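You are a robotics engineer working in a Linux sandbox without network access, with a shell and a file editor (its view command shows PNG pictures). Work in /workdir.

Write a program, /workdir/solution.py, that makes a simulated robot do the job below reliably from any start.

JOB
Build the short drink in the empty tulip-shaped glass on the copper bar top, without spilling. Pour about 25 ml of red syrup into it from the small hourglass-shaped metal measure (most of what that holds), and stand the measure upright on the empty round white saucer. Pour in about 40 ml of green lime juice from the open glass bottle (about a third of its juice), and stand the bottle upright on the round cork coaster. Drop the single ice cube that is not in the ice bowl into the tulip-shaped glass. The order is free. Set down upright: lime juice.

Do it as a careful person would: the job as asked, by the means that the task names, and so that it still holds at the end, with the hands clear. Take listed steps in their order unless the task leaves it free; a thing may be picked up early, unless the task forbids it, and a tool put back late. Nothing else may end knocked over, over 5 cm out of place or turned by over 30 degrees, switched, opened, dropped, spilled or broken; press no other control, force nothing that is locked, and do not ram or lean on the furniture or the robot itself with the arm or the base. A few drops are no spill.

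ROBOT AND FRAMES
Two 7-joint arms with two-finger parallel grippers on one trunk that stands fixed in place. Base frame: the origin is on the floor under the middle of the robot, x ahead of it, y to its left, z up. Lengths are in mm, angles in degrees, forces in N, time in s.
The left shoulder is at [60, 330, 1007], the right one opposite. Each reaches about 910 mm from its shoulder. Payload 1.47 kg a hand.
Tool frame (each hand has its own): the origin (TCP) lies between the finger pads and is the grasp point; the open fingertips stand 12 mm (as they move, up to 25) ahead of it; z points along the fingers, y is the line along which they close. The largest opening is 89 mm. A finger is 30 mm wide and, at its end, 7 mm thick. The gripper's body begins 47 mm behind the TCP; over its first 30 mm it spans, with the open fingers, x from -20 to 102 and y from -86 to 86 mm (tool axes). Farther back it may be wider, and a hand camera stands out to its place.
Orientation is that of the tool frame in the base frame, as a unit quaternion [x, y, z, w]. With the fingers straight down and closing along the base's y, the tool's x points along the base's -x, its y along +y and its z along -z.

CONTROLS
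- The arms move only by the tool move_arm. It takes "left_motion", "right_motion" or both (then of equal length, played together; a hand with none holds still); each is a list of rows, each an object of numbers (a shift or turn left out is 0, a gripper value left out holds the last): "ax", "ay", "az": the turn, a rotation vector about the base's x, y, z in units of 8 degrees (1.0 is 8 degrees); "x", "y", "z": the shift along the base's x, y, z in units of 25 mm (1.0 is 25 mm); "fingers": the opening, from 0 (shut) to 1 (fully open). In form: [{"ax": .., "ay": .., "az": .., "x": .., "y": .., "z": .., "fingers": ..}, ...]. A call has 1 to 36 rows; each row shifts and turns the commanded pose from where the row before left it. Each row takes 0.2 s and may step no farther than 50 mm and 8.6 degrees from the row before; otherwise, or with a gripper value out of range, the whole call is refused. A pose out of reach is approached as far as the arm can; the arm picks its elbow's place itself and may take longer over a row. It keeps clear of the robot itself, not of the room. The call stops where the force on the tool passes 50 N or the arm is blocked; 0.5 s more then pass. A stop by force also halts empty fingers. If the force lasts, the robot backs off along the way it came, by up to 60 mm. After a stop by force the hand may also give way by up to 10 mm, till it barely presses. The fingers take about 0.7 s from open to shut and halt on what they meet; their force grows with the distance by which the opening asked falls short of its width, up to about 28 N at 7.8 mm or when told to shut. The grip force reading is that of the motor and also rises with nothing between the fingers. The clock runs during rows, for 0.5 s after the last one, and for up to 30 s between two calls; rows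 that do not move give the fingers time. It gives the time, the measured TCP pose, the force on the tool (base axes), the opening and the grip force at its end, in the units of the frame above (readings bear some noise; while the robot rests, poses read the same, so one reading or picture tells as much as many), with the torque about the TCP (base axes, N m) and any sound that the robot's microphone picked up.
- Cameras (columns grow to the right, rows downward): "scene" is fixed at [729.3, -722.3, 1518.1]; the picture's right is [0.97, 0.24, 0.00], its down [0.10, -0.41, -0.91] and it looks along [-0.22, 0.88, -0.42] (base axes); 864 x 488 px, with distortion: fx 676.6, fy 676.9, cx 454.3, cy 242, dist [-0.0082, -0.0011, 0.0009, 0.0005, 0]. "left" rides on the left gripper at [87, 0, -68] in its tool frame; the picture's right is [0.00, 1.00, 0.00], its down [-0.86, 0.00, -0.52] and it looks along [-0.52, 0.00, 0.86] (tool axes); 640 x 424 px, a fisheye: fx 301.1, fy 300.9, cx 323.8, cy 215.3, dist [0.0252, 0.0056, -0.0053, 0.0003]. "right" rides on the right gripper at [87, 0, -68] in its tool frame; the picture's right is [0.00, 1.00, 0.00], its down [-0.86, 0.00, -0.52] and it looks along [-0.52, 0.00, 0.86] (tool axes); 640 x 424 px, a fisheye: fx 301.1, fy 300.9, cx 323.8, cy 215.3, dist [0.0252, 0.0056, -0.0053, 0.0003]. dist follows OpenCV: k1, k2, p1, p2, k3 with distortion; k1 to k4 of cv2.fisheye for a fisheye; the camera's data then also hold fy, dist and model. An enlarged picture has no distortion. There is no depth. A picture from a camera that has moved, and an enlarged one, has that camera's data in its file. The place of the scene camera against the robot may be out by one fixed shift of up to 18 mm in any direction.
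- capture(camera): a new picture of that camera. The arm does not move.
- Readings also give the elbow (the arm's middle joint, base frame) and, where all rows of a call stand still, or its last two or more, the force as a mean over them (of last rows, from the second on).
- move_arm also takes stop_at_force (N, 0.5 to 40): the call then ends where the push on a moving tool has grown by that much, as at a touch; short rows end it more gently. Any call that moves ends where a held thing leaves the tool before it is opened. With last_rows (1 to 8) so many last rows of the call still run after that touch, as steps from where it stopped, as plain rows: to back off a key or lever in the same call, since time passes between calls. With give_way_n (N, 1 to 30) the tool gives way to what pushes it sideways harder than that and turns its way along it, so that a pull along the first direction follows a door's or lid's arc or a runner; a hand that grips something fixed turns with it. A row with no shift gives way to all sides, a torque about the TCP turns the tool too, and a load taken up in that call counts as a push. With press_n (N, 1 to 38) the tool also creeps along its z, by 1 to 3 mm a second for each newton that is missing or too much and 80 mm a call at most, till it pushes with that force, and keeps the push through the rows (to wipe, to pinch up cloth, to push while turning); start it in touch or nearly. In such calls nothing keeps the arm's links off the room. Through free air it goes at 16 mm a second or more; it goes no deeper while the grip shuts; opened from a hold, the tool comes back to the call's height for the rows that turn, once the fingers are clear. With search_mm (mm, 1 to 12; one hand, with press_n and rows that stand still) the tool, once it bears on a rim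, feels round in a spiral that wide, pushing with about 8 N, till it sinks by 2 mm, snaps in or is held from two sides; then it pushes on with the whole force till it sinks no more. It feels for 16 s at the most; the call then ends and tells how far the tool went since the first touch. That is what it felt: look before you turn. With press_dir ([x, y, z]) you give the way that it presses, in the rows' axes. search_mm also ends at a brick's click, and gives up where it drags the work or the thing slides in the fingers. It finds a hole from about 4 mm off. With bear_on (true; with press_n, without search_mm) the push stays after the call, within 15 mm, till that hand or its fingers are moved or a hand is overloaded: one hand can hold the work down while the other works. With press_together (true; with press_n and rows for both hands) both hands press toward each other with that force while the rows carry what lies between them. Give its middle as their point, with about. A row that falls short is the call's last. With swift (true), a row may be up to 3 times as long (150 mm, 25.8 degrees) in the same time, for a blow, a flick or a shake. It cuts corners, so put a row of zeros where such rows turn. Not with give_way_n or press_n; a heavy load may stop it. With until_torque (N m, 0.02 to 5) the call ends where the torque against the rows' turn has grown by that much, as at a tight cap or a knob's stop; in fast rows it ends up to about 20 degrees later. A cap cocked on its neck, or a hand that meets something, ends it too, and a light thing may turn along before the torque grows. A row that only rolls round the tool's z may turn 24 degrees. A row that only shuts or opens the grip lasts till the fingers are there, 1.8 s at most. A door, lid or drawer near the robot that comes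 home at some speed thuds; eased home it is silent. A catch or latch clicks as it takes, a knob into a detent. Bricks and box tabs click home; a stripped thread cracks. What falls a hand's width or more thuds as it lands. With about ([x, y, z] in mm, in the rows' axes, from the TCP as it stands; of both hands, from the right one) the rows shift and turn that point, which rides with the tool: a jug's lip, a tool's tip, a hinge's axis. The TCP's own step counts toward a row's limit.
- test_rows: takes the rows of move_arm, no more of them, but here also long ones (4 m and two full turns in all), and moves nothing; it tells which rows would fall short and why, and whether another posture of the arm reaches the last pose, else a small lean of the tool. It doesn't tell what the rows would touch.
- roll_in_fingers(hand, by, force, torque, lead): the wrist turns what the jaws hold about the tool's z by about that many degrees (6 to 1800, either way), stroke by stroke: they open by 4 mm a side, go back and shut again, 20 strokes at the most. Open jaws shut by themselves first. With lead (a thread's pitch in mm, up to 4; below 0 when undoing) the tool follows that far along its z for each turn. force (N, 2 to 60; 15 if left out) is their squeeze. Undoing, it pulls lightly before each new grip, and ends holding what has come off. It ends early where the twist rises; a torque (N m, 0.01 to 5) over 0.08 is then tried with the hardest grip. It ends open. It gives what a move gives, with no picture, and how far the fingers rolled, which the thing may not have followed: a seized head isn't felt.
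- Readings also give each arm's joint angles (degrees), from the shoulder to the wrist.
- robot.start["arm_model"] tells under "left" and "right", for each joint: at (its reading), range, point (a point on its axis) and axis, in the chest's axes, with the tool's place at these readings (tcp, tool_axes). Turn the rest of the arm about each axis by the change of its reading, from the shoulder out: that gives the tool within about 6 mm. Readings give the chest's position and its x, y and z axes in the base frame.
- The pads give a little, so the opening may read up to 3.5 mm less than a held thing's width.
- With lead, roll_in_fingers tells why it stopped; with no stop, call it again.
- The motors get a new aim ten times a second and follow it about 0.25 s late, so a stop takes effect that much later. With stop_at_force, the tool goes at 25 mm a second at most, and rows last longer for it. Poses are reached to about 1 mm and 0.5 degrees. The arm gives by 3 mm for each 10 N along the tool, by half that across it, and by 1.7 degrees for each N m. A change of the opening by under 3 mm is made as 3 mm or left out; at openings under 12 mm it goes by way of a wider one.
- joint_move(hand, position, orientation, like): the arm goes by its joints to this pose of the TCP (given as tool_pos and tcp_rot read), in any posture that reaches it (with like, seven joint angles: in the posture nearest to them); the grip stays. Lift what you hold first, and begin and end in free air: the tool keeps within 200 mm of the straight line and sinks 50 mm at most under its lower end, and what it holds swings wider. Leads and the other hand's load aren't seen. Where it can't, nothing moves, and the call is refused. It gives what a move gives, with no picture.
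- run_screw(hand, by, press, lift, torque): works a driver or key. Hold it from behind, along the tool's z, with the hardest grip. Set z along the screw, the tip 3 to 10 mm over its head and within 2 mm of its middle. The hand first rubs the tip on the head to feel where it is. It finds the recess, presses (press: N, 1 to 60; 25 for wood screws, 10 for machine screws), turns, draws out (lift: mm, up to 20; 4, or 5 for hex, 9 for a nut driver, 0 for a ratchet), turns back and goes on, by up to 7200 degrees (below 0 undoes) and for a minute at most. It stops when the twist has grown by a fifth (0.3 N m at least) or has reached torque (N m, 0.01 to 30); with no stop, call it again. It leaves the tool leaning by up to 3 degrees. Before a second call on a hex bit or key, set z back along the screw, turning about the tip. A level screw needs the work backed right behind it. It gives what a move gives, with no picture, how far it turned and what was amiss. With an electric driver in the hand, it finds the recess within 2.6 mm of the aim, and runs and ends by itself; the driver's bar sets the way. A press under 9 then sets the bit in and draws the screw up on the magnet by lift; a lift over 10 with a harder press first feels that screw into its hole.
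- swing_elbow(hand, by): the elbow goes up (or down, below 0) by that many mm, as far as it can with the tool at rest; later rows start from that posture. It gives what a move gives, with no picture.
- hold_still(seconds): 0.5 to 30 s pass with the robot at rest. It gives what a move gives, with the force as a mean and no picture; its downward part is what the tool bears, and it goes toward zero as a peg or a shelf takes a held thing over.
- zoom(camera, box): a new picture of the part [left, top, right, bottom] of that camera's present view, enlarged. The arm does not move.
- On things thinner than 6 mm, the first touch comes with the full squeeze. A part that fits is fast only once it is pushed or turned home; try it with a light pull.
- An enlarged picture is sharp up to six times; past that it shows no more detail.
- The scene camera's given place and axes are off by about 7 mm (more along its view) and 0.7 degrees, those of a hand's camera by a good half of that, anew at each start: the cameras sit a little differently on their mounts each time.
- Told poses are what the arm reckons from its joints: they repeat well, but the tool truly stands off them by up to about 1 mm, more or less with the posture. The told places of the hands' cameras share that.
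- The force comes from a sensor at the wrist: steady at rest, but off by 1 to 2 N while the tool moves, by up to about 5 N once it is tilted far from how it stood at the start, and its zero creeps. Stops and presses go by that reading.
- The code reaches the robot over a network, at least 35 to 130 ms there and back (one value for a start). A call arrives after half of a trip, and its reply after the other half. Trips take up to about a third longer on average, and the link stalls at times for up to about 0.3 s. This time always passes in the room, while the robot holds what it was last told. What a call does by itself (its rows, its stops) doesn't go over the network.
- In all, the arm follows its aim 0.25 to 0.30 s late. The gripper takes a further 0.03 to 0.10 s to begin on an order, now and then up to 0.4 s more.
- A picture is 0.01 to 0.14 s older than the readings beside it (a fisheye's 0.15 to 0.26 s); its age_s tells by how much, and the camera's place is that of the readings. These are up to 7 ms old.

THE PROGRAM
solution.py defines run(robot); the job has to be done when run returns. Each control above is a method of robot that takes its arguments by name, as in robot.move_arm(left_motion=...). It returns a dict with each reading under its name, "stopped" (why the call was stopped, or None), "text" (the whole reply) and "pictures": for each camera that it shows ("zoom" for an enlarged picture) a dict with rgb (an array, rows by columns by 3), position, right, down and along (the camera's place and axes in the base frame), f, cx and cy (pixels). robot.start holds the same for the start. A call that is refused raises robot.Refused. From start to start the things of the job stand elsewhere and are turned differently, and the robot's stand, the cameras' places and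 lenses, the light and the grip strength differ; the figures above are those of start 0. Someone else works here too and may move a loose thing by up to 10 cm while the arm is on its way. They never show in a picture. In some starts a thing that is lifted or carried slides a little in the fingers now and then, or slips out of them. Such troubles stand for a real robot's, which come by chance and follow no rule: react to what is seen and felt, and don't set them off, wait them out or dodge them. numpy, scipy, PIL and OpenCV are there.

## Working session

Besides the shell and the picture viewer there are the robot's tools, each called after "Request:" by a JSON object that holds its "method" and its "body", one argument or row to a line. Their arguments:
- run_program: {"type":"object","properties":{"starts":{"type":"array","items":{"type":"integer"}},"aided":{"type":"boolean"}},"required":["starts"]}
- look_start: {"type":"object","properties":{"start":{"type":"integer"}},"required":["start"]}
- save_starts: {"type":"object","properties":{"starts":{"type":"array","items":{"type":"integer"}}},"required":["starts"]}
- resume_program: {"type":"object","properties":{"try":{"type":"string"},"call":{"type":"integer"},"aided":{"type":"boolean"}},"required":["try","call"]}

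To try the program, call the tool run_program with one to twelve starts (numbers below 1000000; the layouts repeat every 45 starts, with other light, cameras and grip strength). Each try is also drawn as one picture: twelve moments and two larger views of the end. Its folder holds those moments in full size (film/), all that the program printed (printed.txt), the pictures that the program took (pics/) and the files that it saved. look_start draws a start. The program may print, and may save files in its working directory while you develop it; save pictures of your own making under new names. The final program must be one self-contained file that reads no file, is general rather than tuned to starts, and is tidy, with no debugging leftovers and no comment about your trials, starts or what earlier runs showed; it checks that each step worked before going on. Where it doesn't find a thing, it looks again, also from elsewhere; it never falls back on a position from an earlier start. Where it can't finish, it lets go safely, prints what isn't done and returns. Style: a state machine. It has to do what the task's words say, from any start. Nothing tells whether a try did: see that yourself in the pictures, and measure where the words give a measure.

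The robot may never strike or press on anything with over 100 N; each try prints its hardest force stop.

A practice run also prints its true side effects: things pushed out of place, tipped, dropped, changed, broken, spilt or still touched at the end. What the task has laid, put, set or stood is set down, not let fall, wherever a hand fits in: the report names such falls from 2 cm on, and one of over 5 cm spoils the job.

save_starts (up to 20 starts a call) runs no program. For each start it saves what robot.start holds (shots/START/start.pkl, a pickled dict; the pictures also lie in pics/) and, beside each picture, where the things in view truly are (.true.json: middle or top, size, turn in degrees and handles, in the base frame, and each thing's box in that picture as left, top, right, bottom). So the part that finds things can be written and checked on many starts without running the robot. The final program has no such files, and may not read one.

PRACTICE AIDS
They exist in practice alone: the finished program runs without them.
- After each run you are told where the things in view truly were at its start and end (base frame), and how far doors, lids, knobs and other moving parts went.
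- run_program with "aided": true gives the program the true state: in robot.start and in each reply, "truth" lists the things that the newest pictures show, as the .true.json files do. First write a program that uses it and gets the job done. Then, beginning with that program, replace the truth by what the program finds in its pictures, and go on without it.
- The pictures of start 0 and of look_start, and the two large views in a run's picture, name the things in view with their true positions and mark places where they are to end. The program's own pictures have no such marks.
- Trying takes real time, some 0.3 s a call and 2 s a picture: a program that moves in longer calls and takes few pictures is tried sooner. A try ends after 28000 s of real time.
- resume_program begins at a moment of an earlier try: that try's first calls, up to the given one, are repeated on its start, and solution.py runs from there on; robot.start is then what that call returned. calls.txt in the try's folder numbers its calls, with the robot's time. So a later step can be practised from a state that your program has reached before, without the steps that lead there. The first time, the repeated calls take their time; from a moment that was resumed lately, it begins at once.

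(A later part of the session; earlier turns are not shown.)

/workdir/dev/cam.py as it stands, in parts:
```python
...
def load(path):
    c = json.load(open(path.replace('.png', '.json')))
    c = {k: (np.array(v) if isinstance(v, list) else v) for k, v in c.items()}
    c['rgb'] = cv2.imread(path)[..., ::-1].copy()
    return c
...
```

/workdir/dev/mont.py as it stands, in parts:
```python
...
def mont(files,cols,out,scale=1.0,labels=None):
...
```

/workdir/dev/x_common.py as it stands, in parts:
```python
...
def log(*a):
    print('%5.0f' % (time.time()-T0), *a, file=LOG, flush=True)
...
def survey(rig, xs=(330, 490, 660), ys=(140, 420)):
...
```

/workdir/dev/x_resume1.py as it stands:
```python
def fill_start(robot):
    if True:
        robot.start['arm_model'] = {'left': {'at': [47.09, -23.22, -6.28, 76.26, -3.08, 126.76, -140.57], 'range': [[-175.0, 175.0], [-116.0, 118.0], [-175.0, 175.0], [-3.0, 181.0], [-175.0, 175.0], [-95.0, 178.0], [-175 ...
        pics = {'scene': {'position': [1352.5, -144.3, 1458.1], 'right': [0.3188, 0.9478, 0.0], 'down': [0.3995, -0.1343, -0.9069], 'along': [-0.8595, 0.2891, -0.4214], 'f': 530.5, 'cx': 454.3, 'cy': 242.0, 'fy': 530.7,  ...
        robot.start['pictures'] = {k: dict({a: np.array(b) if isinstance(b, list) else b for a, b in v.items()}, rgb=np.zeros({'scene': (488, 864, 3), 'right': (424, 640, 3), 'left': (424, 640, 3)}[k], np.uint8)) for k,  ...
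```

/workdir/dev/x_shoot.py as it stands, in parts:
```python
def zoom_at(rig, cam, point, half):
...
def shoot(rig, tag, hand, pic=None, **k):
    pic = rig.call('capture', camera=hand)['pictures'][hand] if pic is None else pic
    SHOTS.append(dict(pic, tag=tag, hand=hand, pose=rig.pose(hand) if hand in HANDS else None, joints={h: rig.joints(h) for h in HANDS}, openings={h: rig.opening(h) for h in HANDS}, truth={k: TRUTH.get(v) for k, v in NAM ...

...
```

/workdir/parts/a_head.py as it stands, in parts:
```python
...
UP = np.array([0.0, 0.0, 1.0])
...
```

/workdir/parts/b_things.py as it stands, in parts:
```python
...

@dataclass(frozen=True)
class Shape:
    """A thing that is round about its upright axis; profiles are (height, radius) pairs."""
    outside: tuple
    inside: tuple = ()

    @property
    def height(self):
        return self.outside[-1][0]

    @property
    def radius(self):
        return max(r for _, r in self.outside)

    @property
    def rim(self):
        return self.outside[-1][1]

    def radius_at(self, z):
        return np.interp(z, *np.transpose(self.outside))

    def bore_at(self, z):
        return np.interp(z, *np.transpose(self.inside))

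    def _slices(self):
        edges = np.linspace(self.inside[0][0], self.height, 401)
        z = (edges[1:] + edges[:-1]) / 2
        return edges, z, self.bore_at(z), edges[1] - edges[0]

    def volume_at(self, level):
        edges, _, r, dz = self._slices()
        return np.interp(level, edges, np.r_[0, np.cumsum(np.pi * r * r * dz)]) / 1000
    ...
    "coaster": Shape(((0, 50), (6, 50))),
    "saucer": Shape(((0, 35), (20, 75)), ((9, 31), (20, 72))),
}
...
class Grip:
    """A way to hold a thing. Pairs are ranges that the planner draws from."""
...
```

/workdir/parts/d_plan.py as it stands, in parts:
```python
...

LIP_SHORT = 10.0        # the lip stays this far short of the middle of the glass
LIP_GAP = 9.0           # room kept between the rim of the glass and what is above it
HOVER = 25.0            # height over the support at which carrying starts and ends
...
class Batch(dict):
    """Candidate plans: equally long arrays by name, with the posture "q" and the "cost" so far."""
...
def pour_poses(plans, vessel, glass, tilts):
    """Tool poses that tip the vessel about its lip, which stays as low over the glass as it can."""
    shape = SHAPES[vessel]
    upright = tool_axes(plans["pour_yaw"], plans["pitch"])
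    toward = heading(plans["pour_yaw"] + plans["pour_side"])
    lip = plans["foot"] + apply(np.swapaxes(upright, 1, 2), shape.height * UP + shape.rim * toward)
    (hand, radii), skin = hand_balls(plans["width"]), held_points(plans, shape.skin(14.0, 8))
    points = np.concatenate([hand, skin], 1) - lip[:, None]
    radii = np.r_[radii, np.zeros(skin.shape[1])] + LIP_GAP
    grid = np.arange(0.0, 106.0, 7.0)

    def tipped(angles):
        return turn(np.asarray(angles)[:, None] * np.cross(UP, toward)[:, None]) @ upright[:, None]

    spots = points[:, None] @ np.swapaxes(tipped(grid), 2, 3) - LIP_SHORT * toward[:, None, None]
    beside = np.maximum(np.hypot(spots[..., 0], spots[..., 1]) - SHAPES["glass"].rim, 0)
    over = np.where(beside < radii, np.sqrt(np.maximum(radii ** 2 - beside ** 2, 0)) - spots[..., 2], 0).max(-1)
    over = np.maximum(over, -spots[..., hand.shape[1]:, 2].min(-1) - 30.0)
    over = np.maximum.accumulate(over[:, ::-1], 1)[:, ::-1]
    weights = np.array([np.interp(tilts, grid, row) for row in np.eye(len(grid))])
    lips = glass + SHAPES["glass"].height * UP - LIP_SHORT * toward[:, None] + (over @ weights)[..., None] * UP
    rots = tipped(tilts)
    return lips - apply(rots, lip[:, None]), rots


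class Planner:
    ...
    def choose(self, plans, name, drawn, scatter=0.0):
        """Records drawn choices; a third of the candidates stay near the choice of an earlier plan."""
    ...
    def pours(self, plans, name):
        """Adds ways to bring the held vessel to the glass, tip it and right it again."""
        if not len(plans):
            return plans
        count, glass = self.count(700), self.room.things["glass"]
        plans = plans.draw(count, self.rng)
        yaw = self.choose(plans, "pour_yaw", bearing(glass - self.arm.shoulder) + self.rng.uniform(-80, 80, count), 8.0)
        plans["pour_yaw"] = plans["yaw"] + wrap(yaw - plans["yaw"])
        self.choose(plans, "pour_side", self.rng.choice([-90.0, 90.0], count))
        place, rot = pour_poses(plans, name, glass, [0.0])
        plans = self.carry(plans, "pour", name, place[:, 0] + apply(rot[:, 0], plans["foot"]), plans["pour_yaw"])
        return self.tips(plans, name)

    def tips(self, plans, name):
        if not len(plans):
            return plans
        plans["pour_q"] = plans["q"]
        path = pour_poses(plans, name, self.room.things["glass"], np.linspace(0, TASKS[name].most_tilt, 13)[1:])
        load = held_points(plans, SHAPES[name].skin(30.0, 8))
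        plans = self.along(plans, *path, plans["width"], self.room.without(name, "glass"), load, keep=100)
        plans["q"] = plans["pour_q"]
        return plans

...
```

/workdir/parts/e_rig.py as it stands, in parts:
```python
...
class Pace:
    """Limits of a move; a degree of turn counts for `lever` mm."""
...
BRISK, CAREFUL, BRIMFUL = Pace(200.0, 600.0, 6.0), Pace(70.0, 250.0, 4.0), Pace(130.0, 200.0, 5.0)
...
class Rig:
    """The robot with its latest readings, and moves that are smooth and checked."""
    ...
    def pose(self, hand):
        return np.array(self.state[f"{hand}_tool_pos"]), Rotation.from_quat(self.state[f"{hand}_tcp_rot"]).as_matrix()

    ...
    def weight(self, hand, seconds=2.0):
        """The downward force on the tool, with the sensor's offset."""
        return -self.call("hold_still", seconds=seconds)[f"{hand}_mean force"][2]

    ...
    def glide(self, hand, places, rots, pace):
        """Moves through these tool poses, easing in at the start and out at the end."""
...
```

```bash
cd /workdir; for f in dev/x_e2.py dev/cam.py dev/shots.py dev/offplan.py dev/build.py dev/crop.py dev/last.sh; do echo "## $f"; cat $f; done; echo; cut -c1-400 dev/x_resume1.py; cat runs/011_start1/log.txt | cut -c1-260 | head -90
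```

```text
## dev/x_e2.py
def run2(robot):
    global LIP_SHORT
    fill_start(robot); rig = Rig(robot); hand = 'left'; v = 'measure'
    glass = np.array([492., -54., 940.])
    plan = Batch(cost=np.zeros(1), pitch=np.array([22.7]), foot=np.array([[-32.1, 0, 18.6]]), width=np.array([26.]), pour_yaw=np.array([11.4]), pour_side=np.array([SIDE]))
    def look(tag):
        shoot(rig, tag, 'scene', zoom_at(rig, 'scene', glass+85*UP, 135)); shoot(rig, tag, hand); log(tag, rig.state['clock'])
    def poses(tilts):
        global LIP_SHORT
        out = []
        for t in tilts:
            LIP_SHORT = -np.interp(t, *LIP); p, r = pour_poses(plan, v, glass, [t]); out.append((p[0, 0], r[0, 0]))
        return np.array([o[0] for o in out]), np.array([o[1] for o in out])
    rig.glide(hand, *poses([0.]), Pace(70., 80., 5.))
    for tilts in TILTS:
        log(rig.play(hand, *poses(tilts), swift=SWIFT)); look('t%d' % tilts[-1])
    rig.weight(hand, 3.); look('held')
    rig.glide(hand, *poses(np.linspace(tilts[-1], 0, 12)[1:]), BRIMFUL); look('back')
    p, R = rig.pose(hand); R = tool_axes(11.4, 45.)
    rig.glide(hand, [glass+[-110, 70, 200]], [R], BRISK); shoot(rig, 'table', 'scene', zoom_at(rig, hand, glass+20*UP, 110))
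    shoot(rig, 'table', 'scene', zoom_at(rig, 'scene', glass+55*UP, 85))
SIDE, TILTS, SWIFT, LIP = -90., [[8, 26, 46, 62]], True, ([0, 25, 40, 62], [0, 3, 0, -8])
## dev/cam.py
import numpy as np, cv2, json
def load(path):
    c = json.load(open(path.replace('.png', '.json')))
    c = {k: (np.array(v) if isinstance(v, list) else v) for k, v in c.items()}
    c['rgb'] = cv2.imread(path)[..., ::-1].copy()
    return c
def project(c, P):
    X = (np.asarray(P, float) - c['position']) @ np.array([c['right'], c['down'], c['along']]).T
    x, y, z = X[..., 0], X[..., 1], X[..., 2]
    m = c.get('model')
    if m == 'fisheye':
        r = np.hypot(x, y); t = np.arctan2(r, z); k = c['dist']
        s = t*(1+k[0]*t**2+k[1]*t**4+k[2]*t**6+k[3]*t**8)/np.maximum(r, 1e-9)
        u, v = x*s, y*s
    else:
        u, v = x/z, y/z
        if m == 'radial':
            k1, k2, p1, p2, k3 = c['dist']; r2 = u*u+v*v; s = 1+k1*r2+k2*r2**2+k3*r2**3
            u, v = u*s+2*p1*u*v+p2*(r2+2*u*u), v*s+p1*(r2+2*v*v)+2*p2*u*v
    return np.stack([c['f']*u+c['cx'], c.get('fy', c['f'])*v+c['cy']], -1)
def rect(c, o, a, b, ar, br, s=4, grid=10):
    A, B = np.meshgrid(np.arange(ar[0], ar[1], 1/s), np.arange(br[1], br[0], -1/s))
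    uv = project(c, np.array(o) + A[..., None]*np.array(a) + B[..., None]*np.array(b)).astype(np.float32)
    im = cv2.remap(c['rgb'][..., ::-1].copy(), uv[..., 0], uv[..., 1], cv2.INTER_CUBIC)
    if grid:
        g = im.copy()
        for x in range(int(np.ceil(ar[0]/grid))*grid, int(ar[1]), grid):
            X = int(round((x-ar[0])*s)); cv2.line(g, (X, 0), (X, im.shape[0]), (0,255,255) if x % (5*grid) == 0 else (0,255,0), 1)
            if x % (2*grid) == 0: cv2.putText(im, str(x), (X+1, 10), 0, 0.35, (0,255,255)); cv2.putText(g, str(x), (X+1, 10), 0, 0.35, (0,255,255))
        for y in range(int(np.ceil(br[0]/grid))*grid, int(br[1]), grid):
            Y = int(round((br[1]-y)*s)); cv2.line(g, (0, Y), (im.shape[1], Y), (0,255,255) if y % (5*grid) == 0 else (0,255,0), 1)
            if y % (2*grid) == 0: cv2.putText(im, str(y), (0, Y-1), 0, 0.35, (0,255,255)); cv2.putText(g, str(y), (0, Y-1), 0, 0.35, (0,255,255))
        im = cv2.addWeighted(im, 0.65, g, 0.35, 0)
    return im
## dev/shots.py
import pickle,sys; sys.path.insert(0,'dev')
from mont import mont
import cv2
# shots.py run tagprefix hand cols scale
S=pickle.load(open(f'runs/{sys.argv[1]}/shots.pkl','rb'))
sel=[s for s in S if any(s['tag'].startswith(t) for t in sys.argv[2].split(',')) and (sys.argv[3]=='any' or (s['hand']=='scene')==(sys.argv[3]=='scene'))]
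if len(sys.argv)>6: sel=eval('sel['+sys.argv[6]+']')
ims=[s['rgb'][...,::-1] for s in sel]
if sys.argv[3]=='scene': ims=[i[:,i.shape[1]//2-i.shape[0]//2:i.shape[1]//2+i.shape[0]//2] for i in ims]; ims=[cv2.resize(i,(486,486)) for i in ims] if sys.argv[3]=='scene' else ims
mont(ims,int(sys.argv[4]),'view/a.png',float(sys.argv[5]),[s['tag']+' '+str(s.get('tilt','')) for s in sel]); print(len(sel))
## dev/offplan.py
import sys,time,pickle; sys.path.insert(0,'dev')
for f in ['a_head','b_things','c_arm','d_plan']: exec(open(f'parts/{f}.py').read())
from lay import truth
NAMES={'glass':'tulip glass','measure':'spirit measure','bottle':'lime juice bottle','cube':'ice cube','coaster':'coaster','saucer':'saucer'}
CLUT=[(438,390,33,156),(438,390,50,197),(489,486,29,165),(489,486,10,196),(525,-288,29,165),(525,-288,10,196),(406,516,36,172),(472,-182,42,70),(666,-156,51,154),(627,485,51,154),(515,-420,47,175),(450,-535,43,128),(665,-375,41,120),(418,-310,60,14),(531,643,100,50),(460,-660,50,250),(630,-635,35,156)]
def layout(s):
    L=truth(s); off=np.array([t for t in L if t['name']=='mint sprig'][0]['centre'][:2])-[438,390]
    at={k:on_table([t for t in L if t['name']==v][0]['centre'][:2]) for k,v in NAMES.items()}
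    return at,[(np.array(c[:2])+off,c[2],c[3]) for c in CLUT],[t for t in L if t['name']=='ice cube'][0]['yaw']
def heights(cl,m=3):
    H=np.zeros((len(Room.GRID[0]),len(Room.GRID[1])))
    for c,r,h in cl: H=np.maximum(H,h*(np.hypot(Room.GRID[0][:,None]-c[0],Room.GRID[1]-c[1])<r+m))
    return H
def show(mv): return ' | '.join(f"{m.name[0]}{m.hand[0].upper()}{'P' if m.pours else ''}>{'S' if m.spot is None else m.spot[:2].astype(int)} w{m.plan['width'][0]:.0f} p{m.plan['pitch'][0]:.0f} c{m.plan['cost'][0]:.1f}"+(f" h{m.plan['stand_at'][0,2]-TABLE:.0f}" if m.name=='cube' else '') for m in mv or [])
if __name__=='__main__':
  rng=np.random.default_rng(0)
  d=pickle.load(open(f'shots/0/start.pkl','rb'))
  arms={h:Arm(d['arm_model'][h],np.array(d['chest position']),rng) for h in HANDS}
  for s in map(int,sys.argv[1:]):
    at,cl,cy=layout(s); t0=time.time()
    room=Room(Room.field_of(heights(cl)),at,cy)
    mv=plan_moves(arms,room,dict(left=None,right=None),['measure','bottle'],TASKS)
    print(f'{s:2d}',show(mv),'%.0fs'%(time.time()-t0),flush=True)
## dev/build.py
import sys,glob
# usage: build.py [dev files...]  -> solution.py
parts=[p for p in sorted(glob.glob('parts/*.py'))]
skip=[a[1:] for a in sys.argv[1:] if a.startswith('-')]
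src=''.join(open(p).read().rstrip('\n')+'\n\n\n' for p in parts if p.split('/')[1][0] not in skip).rstrip('\n')+'\n'
for f in sys.argv[1:]:
    if not f.startswith('-'): src+='\n\n'+open(f).read()
open('solution.py','w').write(src); compile(src,'solution.py','exec'); print(len(src.split('\n')),'lines')
## dev/crop.py
import pickle,sys; sys.path.insert(0,'dev')
from mont import mont
import cv2
S=pickle.load(open(f'runs/{sys.argv[1]}/shots.pkl','rb'))
S=[s for s in S if s['hand']!='scene' and 'model' in s]
if len(sys.argv)>2: S=eval('S['+sys.argv[2]+']')
ims=[cv2.resize(s['rgb'][170:424,170:480,::-1],None,fx=1.5,fy=1.5,interpolation=cv2.INTER_CUBIC) for s in S]
mont(ims,4,'view/a.png',1,[s['tag'] for s in S])
## dev/last.sh
cd /workdir; R=$(ls runs | tail -1); cat runs/$R/log.txt; python3 dev/shots.py $R '' scene 5 0.8; cp view/a.png view/b.png; python3 dev/shots.py $R '' hand 5 0.6; python3 dev/mont.py 1 1 view/a.png view/b.png view/a.png


def fill_start(robot):
    if True:
        robot.start['arm_model'] = {'left': {'at': [47.09, -23.22, -6.28, 76.26, -3.08, 126.76, -140.57], 'range': [[-175.0, 175.0], [-116.0, 118.0], [-175.0, 175.0], [-3.0, 181.0], [-175.0, 175.0], [-95.0, 178.0], [-175.0, 175.0]], 'point': [[60.0, 330.0, 0.0], [60.0, 330.0, 0.0], [-18.6, 414.6, 269.3], [18.2, 383.4, 289.8], [196.8, 241.7, 557.0], [196.8, 241.7, 557.0], [255.5, 193.4, 460.0]], 'a
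        pics = {'scene': {'position': [1352.5, -144.3, 1458.1], 'right': [0.3188, 0.9478, 0.0], 'down': [0.3995, -0.1343, -0.9069], 'along': [-0.8595, 0.2891, -0.4214], 'f': 530.5, 'cx': 454.3, 'cy': 242.0, 'fy': 530.7, 'dist': [-0.0082, -0.0011, 0.0009, 0.0005, 0.0], 'model': 'radial', 'age_s': 0.105}, 'right': {'position': [370.7, -57.9, 1326.6], 'right': [-0.0021, 1.0, -0.0], 'down': [0.8577, 0
        robot.start['pictures'] = {k: dict({a: np.array(b) if isinstance(b, list) else b for a, b in v.items()}, rgb=np.zeros({'scene': (488, 864, 3), 'right': (424, 640, 3), 'left': (424, 640, 3)}[k], np.uint8)) for k, v in pics.items()}
   42 {'glass': array([492., -54., 940.]), 'measure': array([456., 192., 940.]), 'bottle': array([563., 307., 940.]), 'cube': array([532.,  47., 940.]), 'coaster': array([659., 160., 940.]), 'saucer': array([869., 243., 940.])}
   67 MOVE measure left True None {'cost': 3.7, 'pitch': 22.7, 'opening': 54.4, 'foot': [-32.1, 0.0, 18.6], 'grasp_yaw': 52.2, 'way_in': [-44.1, -56.9, 15.6], 'pour_yaw': 11.4, 'pour_side': -90.0, 'stand_yaw': 30.7, 'stand_at': [869.0, 243.0, 949.0]}
   85 again [7, 7, 7]
   87 approach cost [0.]
   91 at grasp [58] [ 0.   0.1 -0.1] [-7.1  0.4  7.1 -0.4  0.3  0.4  0.1] ('measure', [456.0, 192.0, 984.0], 'tilt', 0)
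   96 closed [61] 27.5 [-0.2, -0.7, -0.4] (array([0.3, 0. , 0.2]), 'tilt', 0, 'open', 27.9)
  101 lifted [64] weight 1.030 (array([-0. , -0.4,  0. ]), 'tilt', 0, 'open', 27.9)
  102 replanned [3.4]
  108   carried [66] (array([ 0. , -0.6,  0.4]), 'tilt', 0, 'open', 27.9)
  115   carried [68] (array([ 0.4, -0.7,  0.2]), 'tilt', 0, 'open', 27.9)
  120   carried [70] (array([-0.3,  0.2,  0.1]), 'tilt', 0, 'open', 27.5)
  120 at pour [70] [ 2.3 -0.  -2.5  0.2 -0.1 -0.2  0.2]
  129 tilt 0 [78] w 0.050 0.000 0.000 -0.010 holds 38.3 (array([0. , 0.5, 0.3]), 'tilt', 0, 'open', 27.5)
  146 tilt 10 [84] w 0.050 -0.010 -0.030 -0.040 holds 33.4 (array([-0.6, -0.5, -0. ]), 'tilt', 10, 'open', 27.5)
  163 tilt 20 [90] w -0.150 -0.130 -0.130 -0.100 holds 28.7 (array([ 0.3,  0.2, -0.6]), 'tilt', 20, 'open', 27.5)
  184 tilt 30 [96] w -0.150 -0.070 -0.060 -0.070 holds 24.2 (array([0.3, 0.1, 0.4]), 'tilt', 30, 'open', 27.5)
  198 tilt 40 [102] w -0.050 -0.050 -0.050 -0.050 holds 19.4 (array([ 0.1, -0.2, -0.4]), 'tilt', 40, 'open', 27.5)
  214 tilt 50 [108] w -0.150 -0.080 -0.070 -0.070 holds 14.1 (array([ 0.6, -0. ,  0.1]), 'tilt', 50, 'open', 27.5)
  229 tilt 55 [114] w -0.150 -0.220 -0.210 -0.220 holds 11.2 (array([-0.4,  0.3, -0.1]), 'tilt', 55, 'open', 27.5)
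  241 tilt 60 [120] w -0.150 -0.190 -0.200 -0.180 holds 8.1 (array([-0.1,  0.5,  0.2]), 'tilt', 60, 'open', 27.5)
  249 back w -0.240
  251 replanned [1.3]
  255   carried [126] (array([-0.4,  0.1,  0.3]), 'tilt', 0, 'open', 27.5)
  261   carried [128] (array([-0.5, -0.2,  0.3]), 'tilt', 0, 'open', 27.5)
  266   carried [130] (array([-0.3,  0.3,  0.3]), 'tilt', 0, 'open', 27.5)
  271    # 132 move_arm stopped in row 12 (left hand): the force on the tool changed by as much as was asked; the commanded pose now lies on the row's line, as far along as the tool got ["stopped in row 12 (left hand): the force on the tool changed by as much 
  271 down [132] stopped in row 12 (left hand): the force on the tool changed by as much as was asked; the commanded pose now lies on the row's line, as far along as the tool got [[-0.1  0.3 -2.8]] [0.2, -0.8, 0.6]
  276 left [136] ('measure', [869.0, 244.0, 990.0], 'tilt', 0) [[869. 243. 949.]]
  283 MOVE bottle left True None {'cost': 3.8, 'pitch': 13.7, 'opening': 89.0, 'foot': [-55.1, 0.0, 19.0], 'grasp_yaw': 92.1, 'way_in': [1.8, -49.5, 71.0], 'pour_yaw': 33.4, 'pour_side': -90.0, 'stand_yaw': 11.8, 'stand_at': [659.0, 160.0, 946.0]}
  291 again [1, 2, 1]
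  293 approach cost [0.2]
  298 at grasp [156] [-0.5 -0.2 -0.4] [-0.4 -0.   0.4 -0.4  0.3  0.3 -0. ] ('bottle', [563.0, 307.0, 1025.0], 'tilt', 0)
  303 closed [159] 27.6 [0.0, -0.5, -0.3] (array([ 0.9, -0.6,  0.1]), 'tilt', 0, 'open', 69.5)
  308 lifted [162] weight 3.380 (array([-0.2,  0. ,  0. ]), 'tilt', 0, 'open', 69.5)
  309 replanned [3.1]
  315   carried [164] (array([-0.4, -0.6,  0.2]), 'tilt', 0, 'open', 69.5)
  322   carried [166] (array([-0.1, -0.3,  0.6]), 'tilt', 0, 'open', 69.5)
  324   carried [168] (array([ 0.5, -0.1,  0.3]), 'tilt', 0, 'open', 69.5)
  324 at pour [168] [-4.2  0.1  3.9  0.   0.1 -0.7  0.2]
  334 tilt 0 [176] w -0.030 0.000 -0.010 0.000 holds 447.7 (array([ 0.6, -0.1,  0.3]), 'tilt', 0, 'open', 69.5)
  342 tilt 60 [182] w -0.130 -0.070 -0.110 -0.120 holds 378.7 (array([ 0.2, -0.2,  0.3]), 'tilt', 60, 'open', 69.5)
  349 tilt 70 [188] w -0.130 -0.130 -0.140 -0.140 holds 309.3 (array([0.2, 0.5, 0.1]), 'tilt', 70, 'open', 69.5)
  355 tilt 74 [194] w -0.130 -0.180 -0.160 -0.130 holds 257.9 (array([0.5, 0.2, 0.5]), 'tilt', 74, 'open', 69.5)
  363 tilt 76 [200] w -0.030 -0.070 -0.050 -0.040 holds 228.9 (array([ 0.2, -0.1, -0.4]), 'tilt', 76, 'open', 69.5)
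  373 tilt 77 [206] w -0.030 0.030 0.030 0.050 holds 214.1 (array([ 0.1,  0.2, -0.3]), 'tilt', 77, 'open', 69.5)
  385 tilt 78 [212] w 0.070 0.140 0.150 0.170 holds 199.3 (array([-0.3, -0.3,  0.7]), 'tilt', 78, 'open', 69.5)
  396 tilt 79 [218] w 0.270 0.200 0.210 0.220 holds 184.4 (array([0.6, 0.5, 0.5]), 'tilt', 79, 'open', 69.5)
  407 tilt 80 [224] w 0.170 0.080 0.070 0.090 holds 169.6 (array([-0.3, -0.3,  0.4]), 'tilt', 80, 'open', 69.5)
  416 tilt 81 [230] w 0.270 0.140 0.150 0.150 holds 155.0 (array([ 0.7, -0.1, -0. ]), 'tilt', 81, 'open', 69.5)
  426 tilt 82 [236] w 0.170 0.180 0.150 0.150 holds 140.5 (array([-0.2, -0.3,  0.3]), 'tilt', 82, 'open', 69.5)
  436 tilt 83 [242] w 0.270 0.260 0.280 0.260 holds 126.2 (array([ 0.4,  0.4, -0.1]), 'tilt', 83, 'open', 69.5)
  446 tilt 84 [248] w 0.070 0.080 0.060 0.070 holds 112.2 (array([ 0.2,  0. , -0.2]), 'tilt', 84, 'open', 69.5)
  455 tilt 85 [254] w 0.170 0.210 0.180 0.180 holds 98.6 (array([ 0.7,  0.2, -0.2]), 'tilt', 85, 'open', 69.5)
  477 tilt 86 [260] w 0.070 0.110 0.090 0.090 holds 85.3 (array([ 0.4, -0.2, -0.4]), 'tilt', 86, 'open', 69.5)
  496 back w -0.120
  499 replanned [0.9]
  504   carried [266] (array([0.4, 0.3, 0.3]), 'tilt', 0, 'open', 69.5)
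  509   carried [268] (array([-0.3,  0.1,  0.5]), 'tilt', 0, 'open', 69.5)
  515   carried [270] (array([-0.1, -0.1,  0.2]), 'tilt', 0, 'open', 69.5)
  520    # 272 move_arm stopped in row 9 (left hand): the force on the tool changed by as much as was asked; the commanded pose now lies on the row's line, as far along as the tool got ["stopped in row 9 (left hand): the force on the tool changed by as much as
  520 down [272] stopped in row 9 (left hand): the force on the tool changed by as much as was asked; the commanded pose now lies on the row's line, as far along as the tool got [[ 1.3 -0.   0. ]] [-0.2, -0.9, -0.7]
  525 left [276] ('bottle', [661.0, 160.0, 1030.0], 'tilt', 0) [[659. 160. 946.]]
  532 MOVE cube left False None {'cost': 3.2, 'pitch': 45.2, 'opening': 56.3, 'foot': [-20.2, 0.0, 30.5], 'grasp_yaw': -33.0, 'way_in': [-45.8, 29.8, 65.1], 'stand_yaw': -22.5, 'stand_at': [492.0, -54.0, 1031.8]}
  548 again [2, 2, 1]
  550 approach cost [0.5]
  557 at grasp [299] [-0.8 -0.2 -0.2] [-0.2 -0.6 -0.1  0.1  0.6 -0.7 -0.6] ('cube', [532.0, 47.0, 952.0], 'tilt', 0)
  564 closed [302] 27.0 [-0.3, -0.7, -0.2] (array([ 0.6, -0.2, -0.3]), 'tilt', 0, 'open', 26.0)
  569 lifted [305] weight 0.400 (array([-0.3, -0.3,  0. ]), 'tilt', 0, 'open', 26.0)
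  570 replanned [2.5]
  574   carried [307] (array([-0.1,  0.3,  0.3]), 'tilt', 0, 'open', 26.0)
  577   carried [309] (array([ 0.3, -0.1,  0.2]), 'tilt', 1, 'open', 26.0)
  579   carried [311] (array([ 0.7, -0.1,  0.1]), 'tilt', 0, 'open', 26.0)
  592 left [318] ('cube', [497.0, -52.0, 965.0], 'tilt', 0) [[ 492.   -54.  1032.9]]
```

View /workdir/start0/pics/000_scene.png

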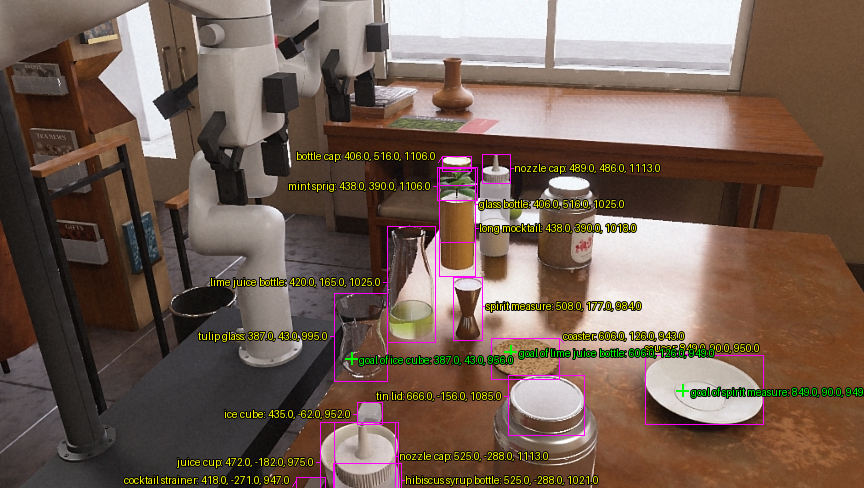

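```bash
cd /workdir; cat dev/mont.py; cat > /tmp/a.py <<'E'
import pickle,sys; sys.path.insert(0,'dev')
from mont import mont
import numpy as np
V,T=pickle.load(open('runs/011_start1/survey.pkl','rb'))
mont([v['rgb'][...,::-1] for v in V],4,'view/a.png',0.72,[v['hand']+str(np.round(v['position'])) for v in V])
for k,t in T.items(): print(t['name'],t['centre'],t['size'],t['foot_top_z'])
E
python3 /tmp/a.py
```

```text
import sys,cv2,numpy as np
def mont(files,cols,out,scale=1.0,labels=None):
    ims=[cv2.imread(f) if isinstance(f,str) else f for f in files]
    h=max(i.shape[0] for i in ims); w=max(i.shape[1] for i in ims)
    rows=(len(ims)+cols-1)//cols
    M=np.zeros((rows*h,cols*w,3),np.uint8)
    for k,i in enumerate(ims):
        r,c=divmod(k,cols); M[r*h:r*h+i.shape[0],c*w:c*w+i.shape[1]]=i
        if labels: cv2.putText(M,str(labels[k]),(c*w+5,r*h+20),0,0.6,(0,255,255),2)
    if scale!=1: M=cv2.resize(M,None,fx=scale,fy=scale,interpolation=cv2.INTER_AREA if scale<1 else cv2.INTER_CUBIC)
    cv2.imwrite(out,M)
if __name__=='__main__':
    mont(sys.argv[4:],int(sys.argv[1]),sys.argv[3],float(sys.argv[2]))
spirit measure [456.0, 192.0, 984.0] [44.0, 42.0, 88.0] [940.0, 1028.0]
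tulip glass [492.0, -54.0, 995.0] [70.0, 70.0, 110.0] [940.0, 1050.0]
saucer [869.0, 243.0, 950.0] [150.0, 148.0, 20.0] [940.0, 960.0]
lime juice bottle [563.0, 307.0, 1025.0] [71.0, 71.0, 169.0] [940.0, 1109.0]
coaster [659.0, 160.0, 943.0] [100.0, 100.0, 6.0] [940.0, 946.0]
ice cube [532.0, 47.0, 952.0] [26.0, 26.0, 25.0] [940.0, 965.0]
nozzle cap [525.0, -288.0, 1113.0] [51.0, 50.0, 46.0] [1090.0, 1136.0]
tin lid [666.0, -156.0, 1085.0] [78.0, 76.0, 16.0] [1077.0, 1094.0]
juice cup [472.0, -182.0, 975.0] [83.0, 83.0, 70.0] [940.0, 1010.0]
mint sprig [438.0, 390.0, 1106.0] [101.0, 91.0, 58.0] [1074.0, 1137.0]
hibiscus syrup bottle [525.0, -288.0, 1021.0] [58.0, 58.0, 163.0] [940.0, 1103.0]
tea tin [666.0, -156.0, 1015.0] [102.0, 102.0, 150.0] [940.0, 1090.0]
cocktail strainer [418.0, -271.0, 947.0] [183.0, 120.0, 14.0] [940.0, 954.0]
bottle cap [406.0, 516.0, 1106.0] [59.0, 57.0, 12.0] [1100.0, 1112.0]
long mocktail [438.0, 390.0, 1018.0] [63.0, 63.0, 156.0] [940.0, 1096.0]
nozzle cap [489.0, 486.0, 1113.0] [51.0, 50.0, 46.0] [1090.0, 1136.0]
glass bottle [406.0, 516.0, 1025.0] [71.0, 71.0, 169.0] [940.0, 1109.0]
tea syrup bottle [489.0, 486.0, 1021.0] [58.0, 58.0, 163.0] [940.0, 1103.0]
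shaker tin [515.0, -420.0, 1027.0] [93.0, 93.0, 175.0] [940.0, 1115.0]
tin lid [627.0, 485.0, 1085.0] [78.0, 76.0, 16.0] [1077.0, 1094.0]
shaker top [450.0, -535.0, 1004.0] [86.0, 86.0, 128.0] [940.0, 1068.0]
tea carafe [460.0, -660.0, 1065.0] [98.0, 98.0, 250.0] [940.0, 1190.0]
steel straw [435.0, -780.0, 1043.0] [8.0, 8.0, 200.0] [944.0, 1143.0]
steel straw [440.0, -788.0, 1043.0] [8.0, 8.0, 200.0] [944.0, 1143.0]
tea tin [627.0, 485.0, 1015.0] [102.0, 102.0, 150.0] [940.0, 1090.0]
cardamom jar [665.0, -375.0, 1000.0] [82.0, 82.0, 120.0] [940.0, 1060.0]
highball glass [630.0, -635.0, 1018.0] [63.0, 63.0, 156.0] [940.0, 1096.0]
```

View /workdir/view/a.png

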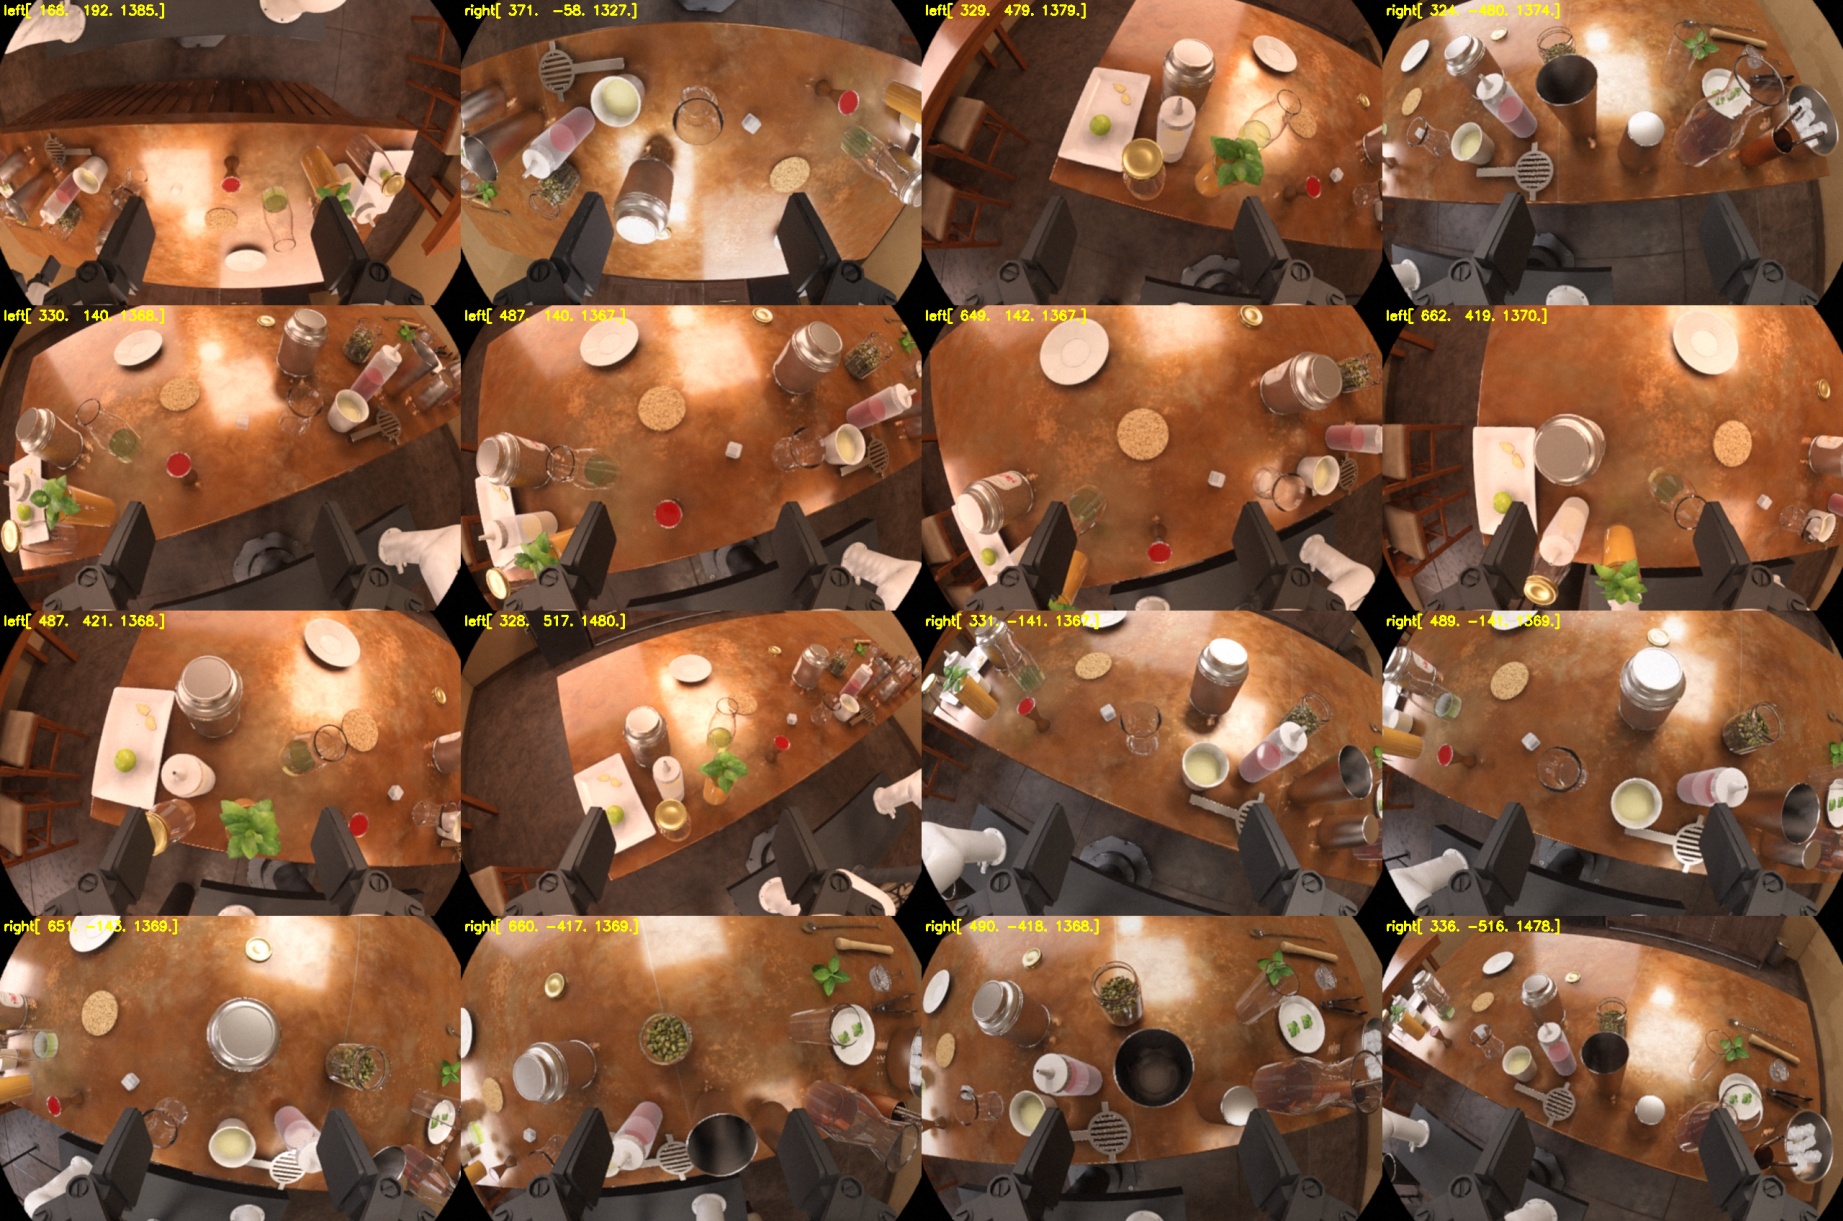

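```bash
cd /workdir; python3 dev/shots.py 011_start1 'ready,half,at ,lifted,after,released,drop' hand 5 0.58
```

```text
21
```

View /workdir/view/a.png

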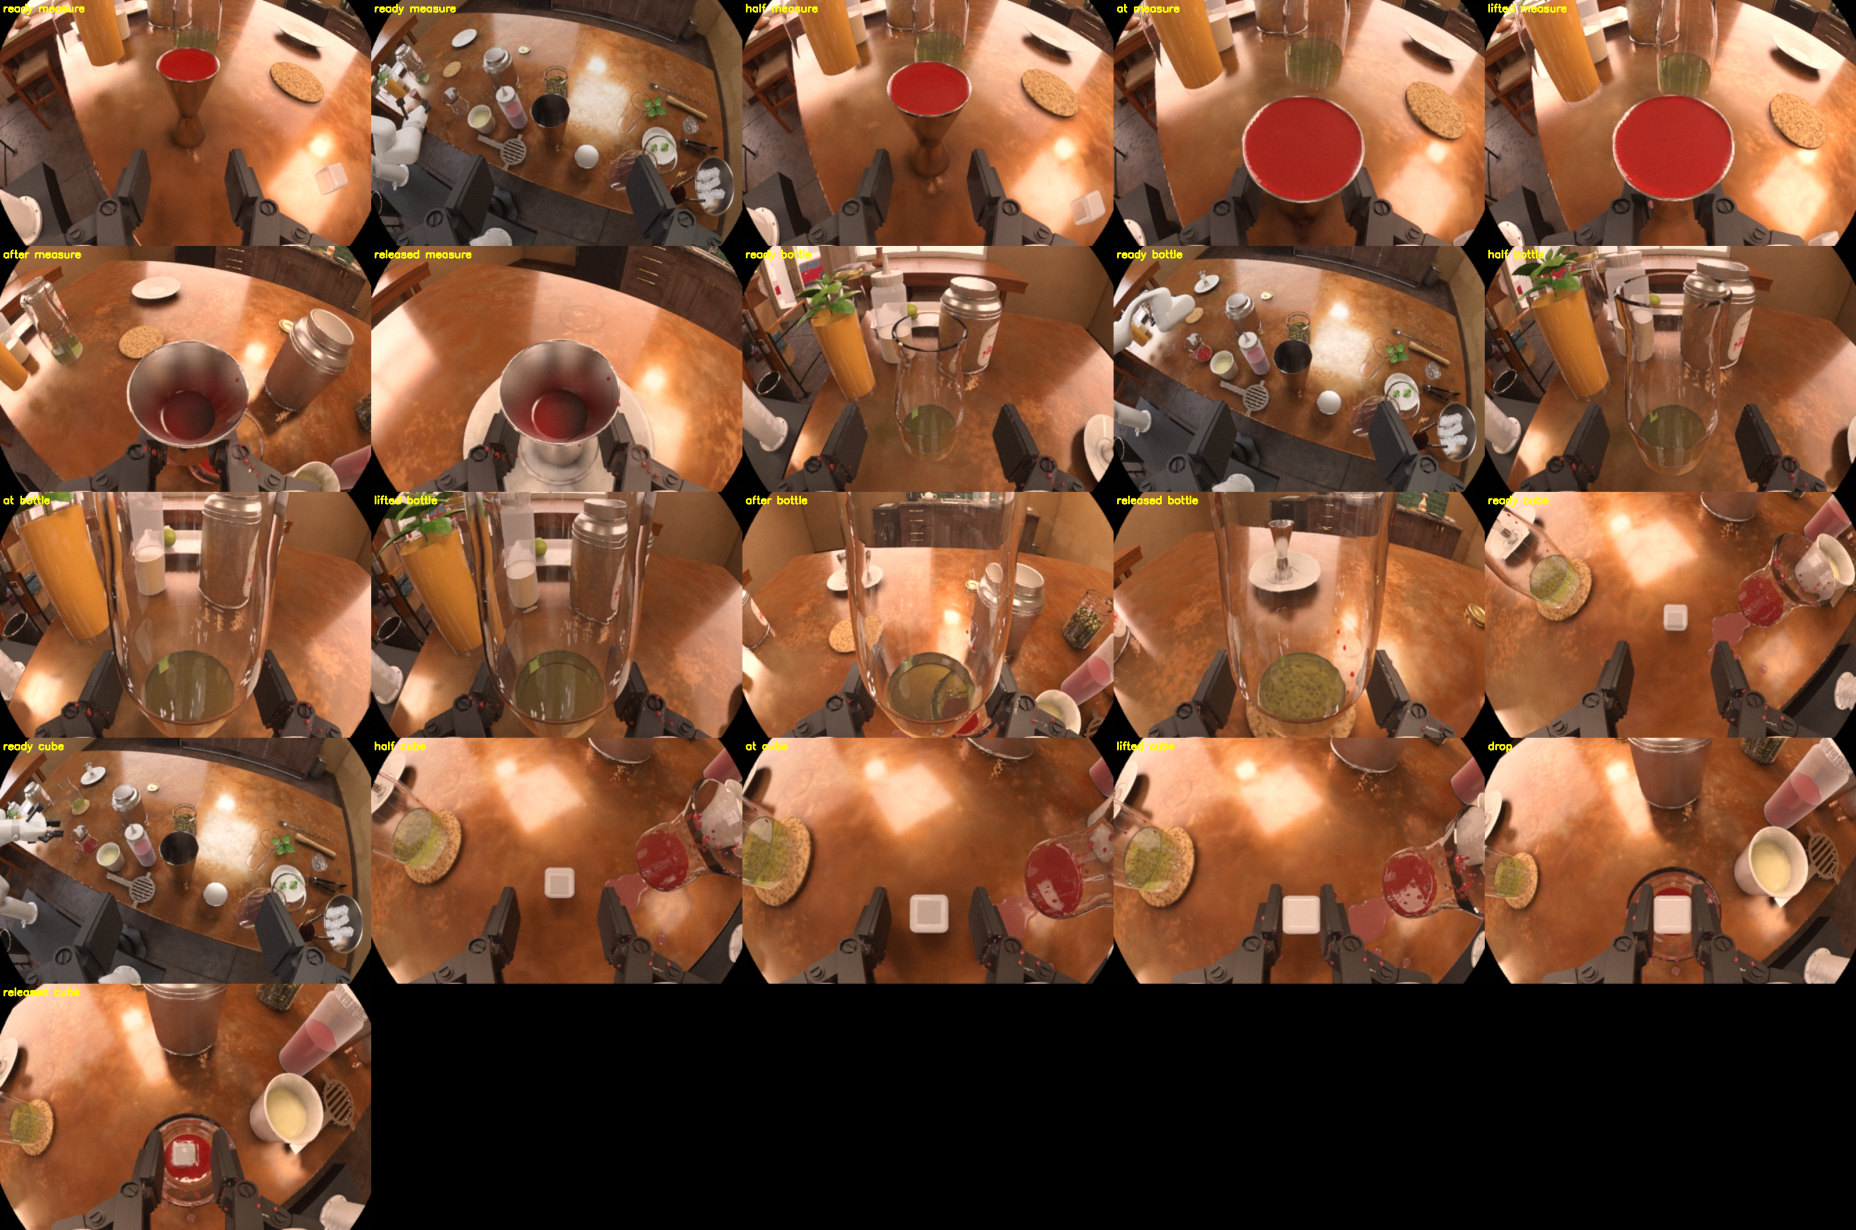

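```bash
cd /workdir; python3 - <<'E'
import re
p='parts/b_things.py'; s=open(p).read()
s=s.replace('''"saucer": Shape(((0, 35), (20, 75)), ((9, 31), (20, 72))),''','''"saucer": Shape(((0, 35), (20, 75)), ((6, 31), (20, 72))),''')
old=s[s.index('@dataclass(frozen=True)\nclass Task'):]
new='''@dataclass(frozen=True)
class Pour:
    """What is poured from a vessel, and how."""
    amount: float
    most_tilt: float
    sides: dict         # ways that it may be tipped, from the heading of the fingers, with their costs
    lip_path: tuple     # (tilt, how far the lip is then short of the middle of the glass) pairs


@dataclass(frozen=True)
class Task:
    """Where a thing is to go, and how it can be held."""
    stand: str
    stand_heights: tuple    # range for the height of its foot, over that of the stand, when it is let go
    stand_slack: float      # how far from the middle of the stand it may be put
    grips: tuple


POURS = {
    "measure": Pour(25.0, 72.0, {0.0: 0.0, -25.0: 0.5, 25.0: 0.5, -50.0: 1.5, 50.0: 1.5, -90.0: 3.0, 90.0: 3.0},
                    ((0, 0), (25, -3), (40, 0), (62, 8))),
    "bottle": Pour(40.0, 94.0, {-90.0: 0.0, 90.0: 0.0}, ((0, 10), (90, 10))),
}
TASKS = {
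    "cube": Task("glass", (88.0, 112.0), 0.0, (Grip((8, 8), (45, 90), (10, 14), (46, 64), 26.0, True),)),
    "measure": Task("saucer", (6.0, 6.0), 4.0, (Grip((18.5, 18.5), (22, 40), (5, 12), (40, 66), 27.0, True),
                                                Grip((66, 66), (5, 90), (4, 12), (58, 72), 44.0, False))),
    "bottle": Task("coaster", (6.0, 6.0), 8.0, (Grip((38, 48), (9, 25), (4, 9), (89, 89), 71.0, True),
                                                Grip((132, 132), (0, 90), (4, 11), (66, 80), 50.0, False))),
}
'''
s=s.replace(old,new); open(p,'w').write(s)
p='parts/d_plan.py'; s=open(p).read()
s=s.replace("LIP_SHORT = 10.0        # the lip stays this far short of the middle of the glass\n","")
s=s.replace('''    spots = points[:, None] @ np.swapaxes(tipped(grid), 2, 3) - LIP_SHORT * toward[:, None, None]
''','''    def short(angles):
        return np.interp(angles, *np.transpose(POURS[vessel].lip_path))[:, None] * toward[:, None]

    spots = points[:, None] @ np.swapaxes(tipped(grid), 2, 3) - short(grid)[:, :, None]
''')
s=s.replace("- LIP_SHORT * toward[:, None] + (over","- short(tilts) + (over")
s=s.replace('''        self.choose(plans, "pour_side", self.rng.choice([-90.0, 90.0], count))
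''','''        sides = POURS[name].sides
        plans["cost"] += [sides[side] for side in self.choose(plans, "pour_side", self.rng.choice(list(sides), count))]
''')
s=s.replace("TASKS[name].most_tilt","POURS[name].most_tilt")
open(p,'w').write(s)
E
sed -n 160,176p runs/011_start1/calls.txt | cut -c1-160
cat > dev/x_e3.py <<'E'
def run2(robot):
    fill_start(robot); rig = Rig(robot); hand = 'left'; v = 'bottle'
    glass = np.array([492., -54., 940.])
    plan = Batch(cost=np.zeros(1), pitch=np.array([13.7]), foot=np.array([[-55.1, 0, 19.0]]), width=np.array([71.]), pour_yaw=np.array([33.4]), pour_side=np.array([-90.]))
    def poses(a, b):
        p, r = pour_poses(plan, v, glass, np.linspace(a, b, 13)[1:]); return p[0], r[0]
    def look(tag):
        p, R = rig.pose(hand); foot = p+R@plan['foot'][0]
        shoot(rig, tag, hand); shoot(rig, 'z '+tag, hand, zoom_at(rig, hand, foot+30*UP, 48)); log(tag, rig.state['clock'])
        shoot(rig, 'glass '+tag, 'scene', zoom_at(rig, 'scene', glass+55*UP, 70))
    look('before')
    for t in TILTS:
        rig.glide(hand, *poses(0, 75), BRIMFUL); rig.glide(hand, *poses(75, t), Pace(40., 100., 4.))
        shoot(rig, 'pour %g' % t, 'scene', zoom_at(rig, 'scene', glass+90*UP, 100))
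        rig.weight(hand, HOLD)
        shoot(rig, 'held %g' % t, 'scene', zoom_at(rig, 'scene', glass+90*UP, 100))
        rig.glide(hand, *poses(t, 0), BRISK); rig.weight(hand, 2.); look('after %g' % t)
TILTS, HOLD = [87, 88, 89, 90, 91], 3.
E
python3 dev/build.py dev/x_common.py dev/x_shoot.py dev/x_resume1.py dev/x_e3.py
```

```text
160 233.2 s move_arm
161 235.8 s hold_still
162 235.9 s capture
163 239.6 s move_arm
164 239.7 s capture
165 247.0 s move_arm
166 247.1 s capture
167 248.0 s move_arm
168 248.1 s capture
169 248.3 s capture
170 248.4 s zoom
171 249.3 s move_arm
172 249.5 s zoom
173 251.1 s hold_still
174 252.8 s hold_still
175 254.4 s hold_still
176 254.5 s capture
1030 lines
```

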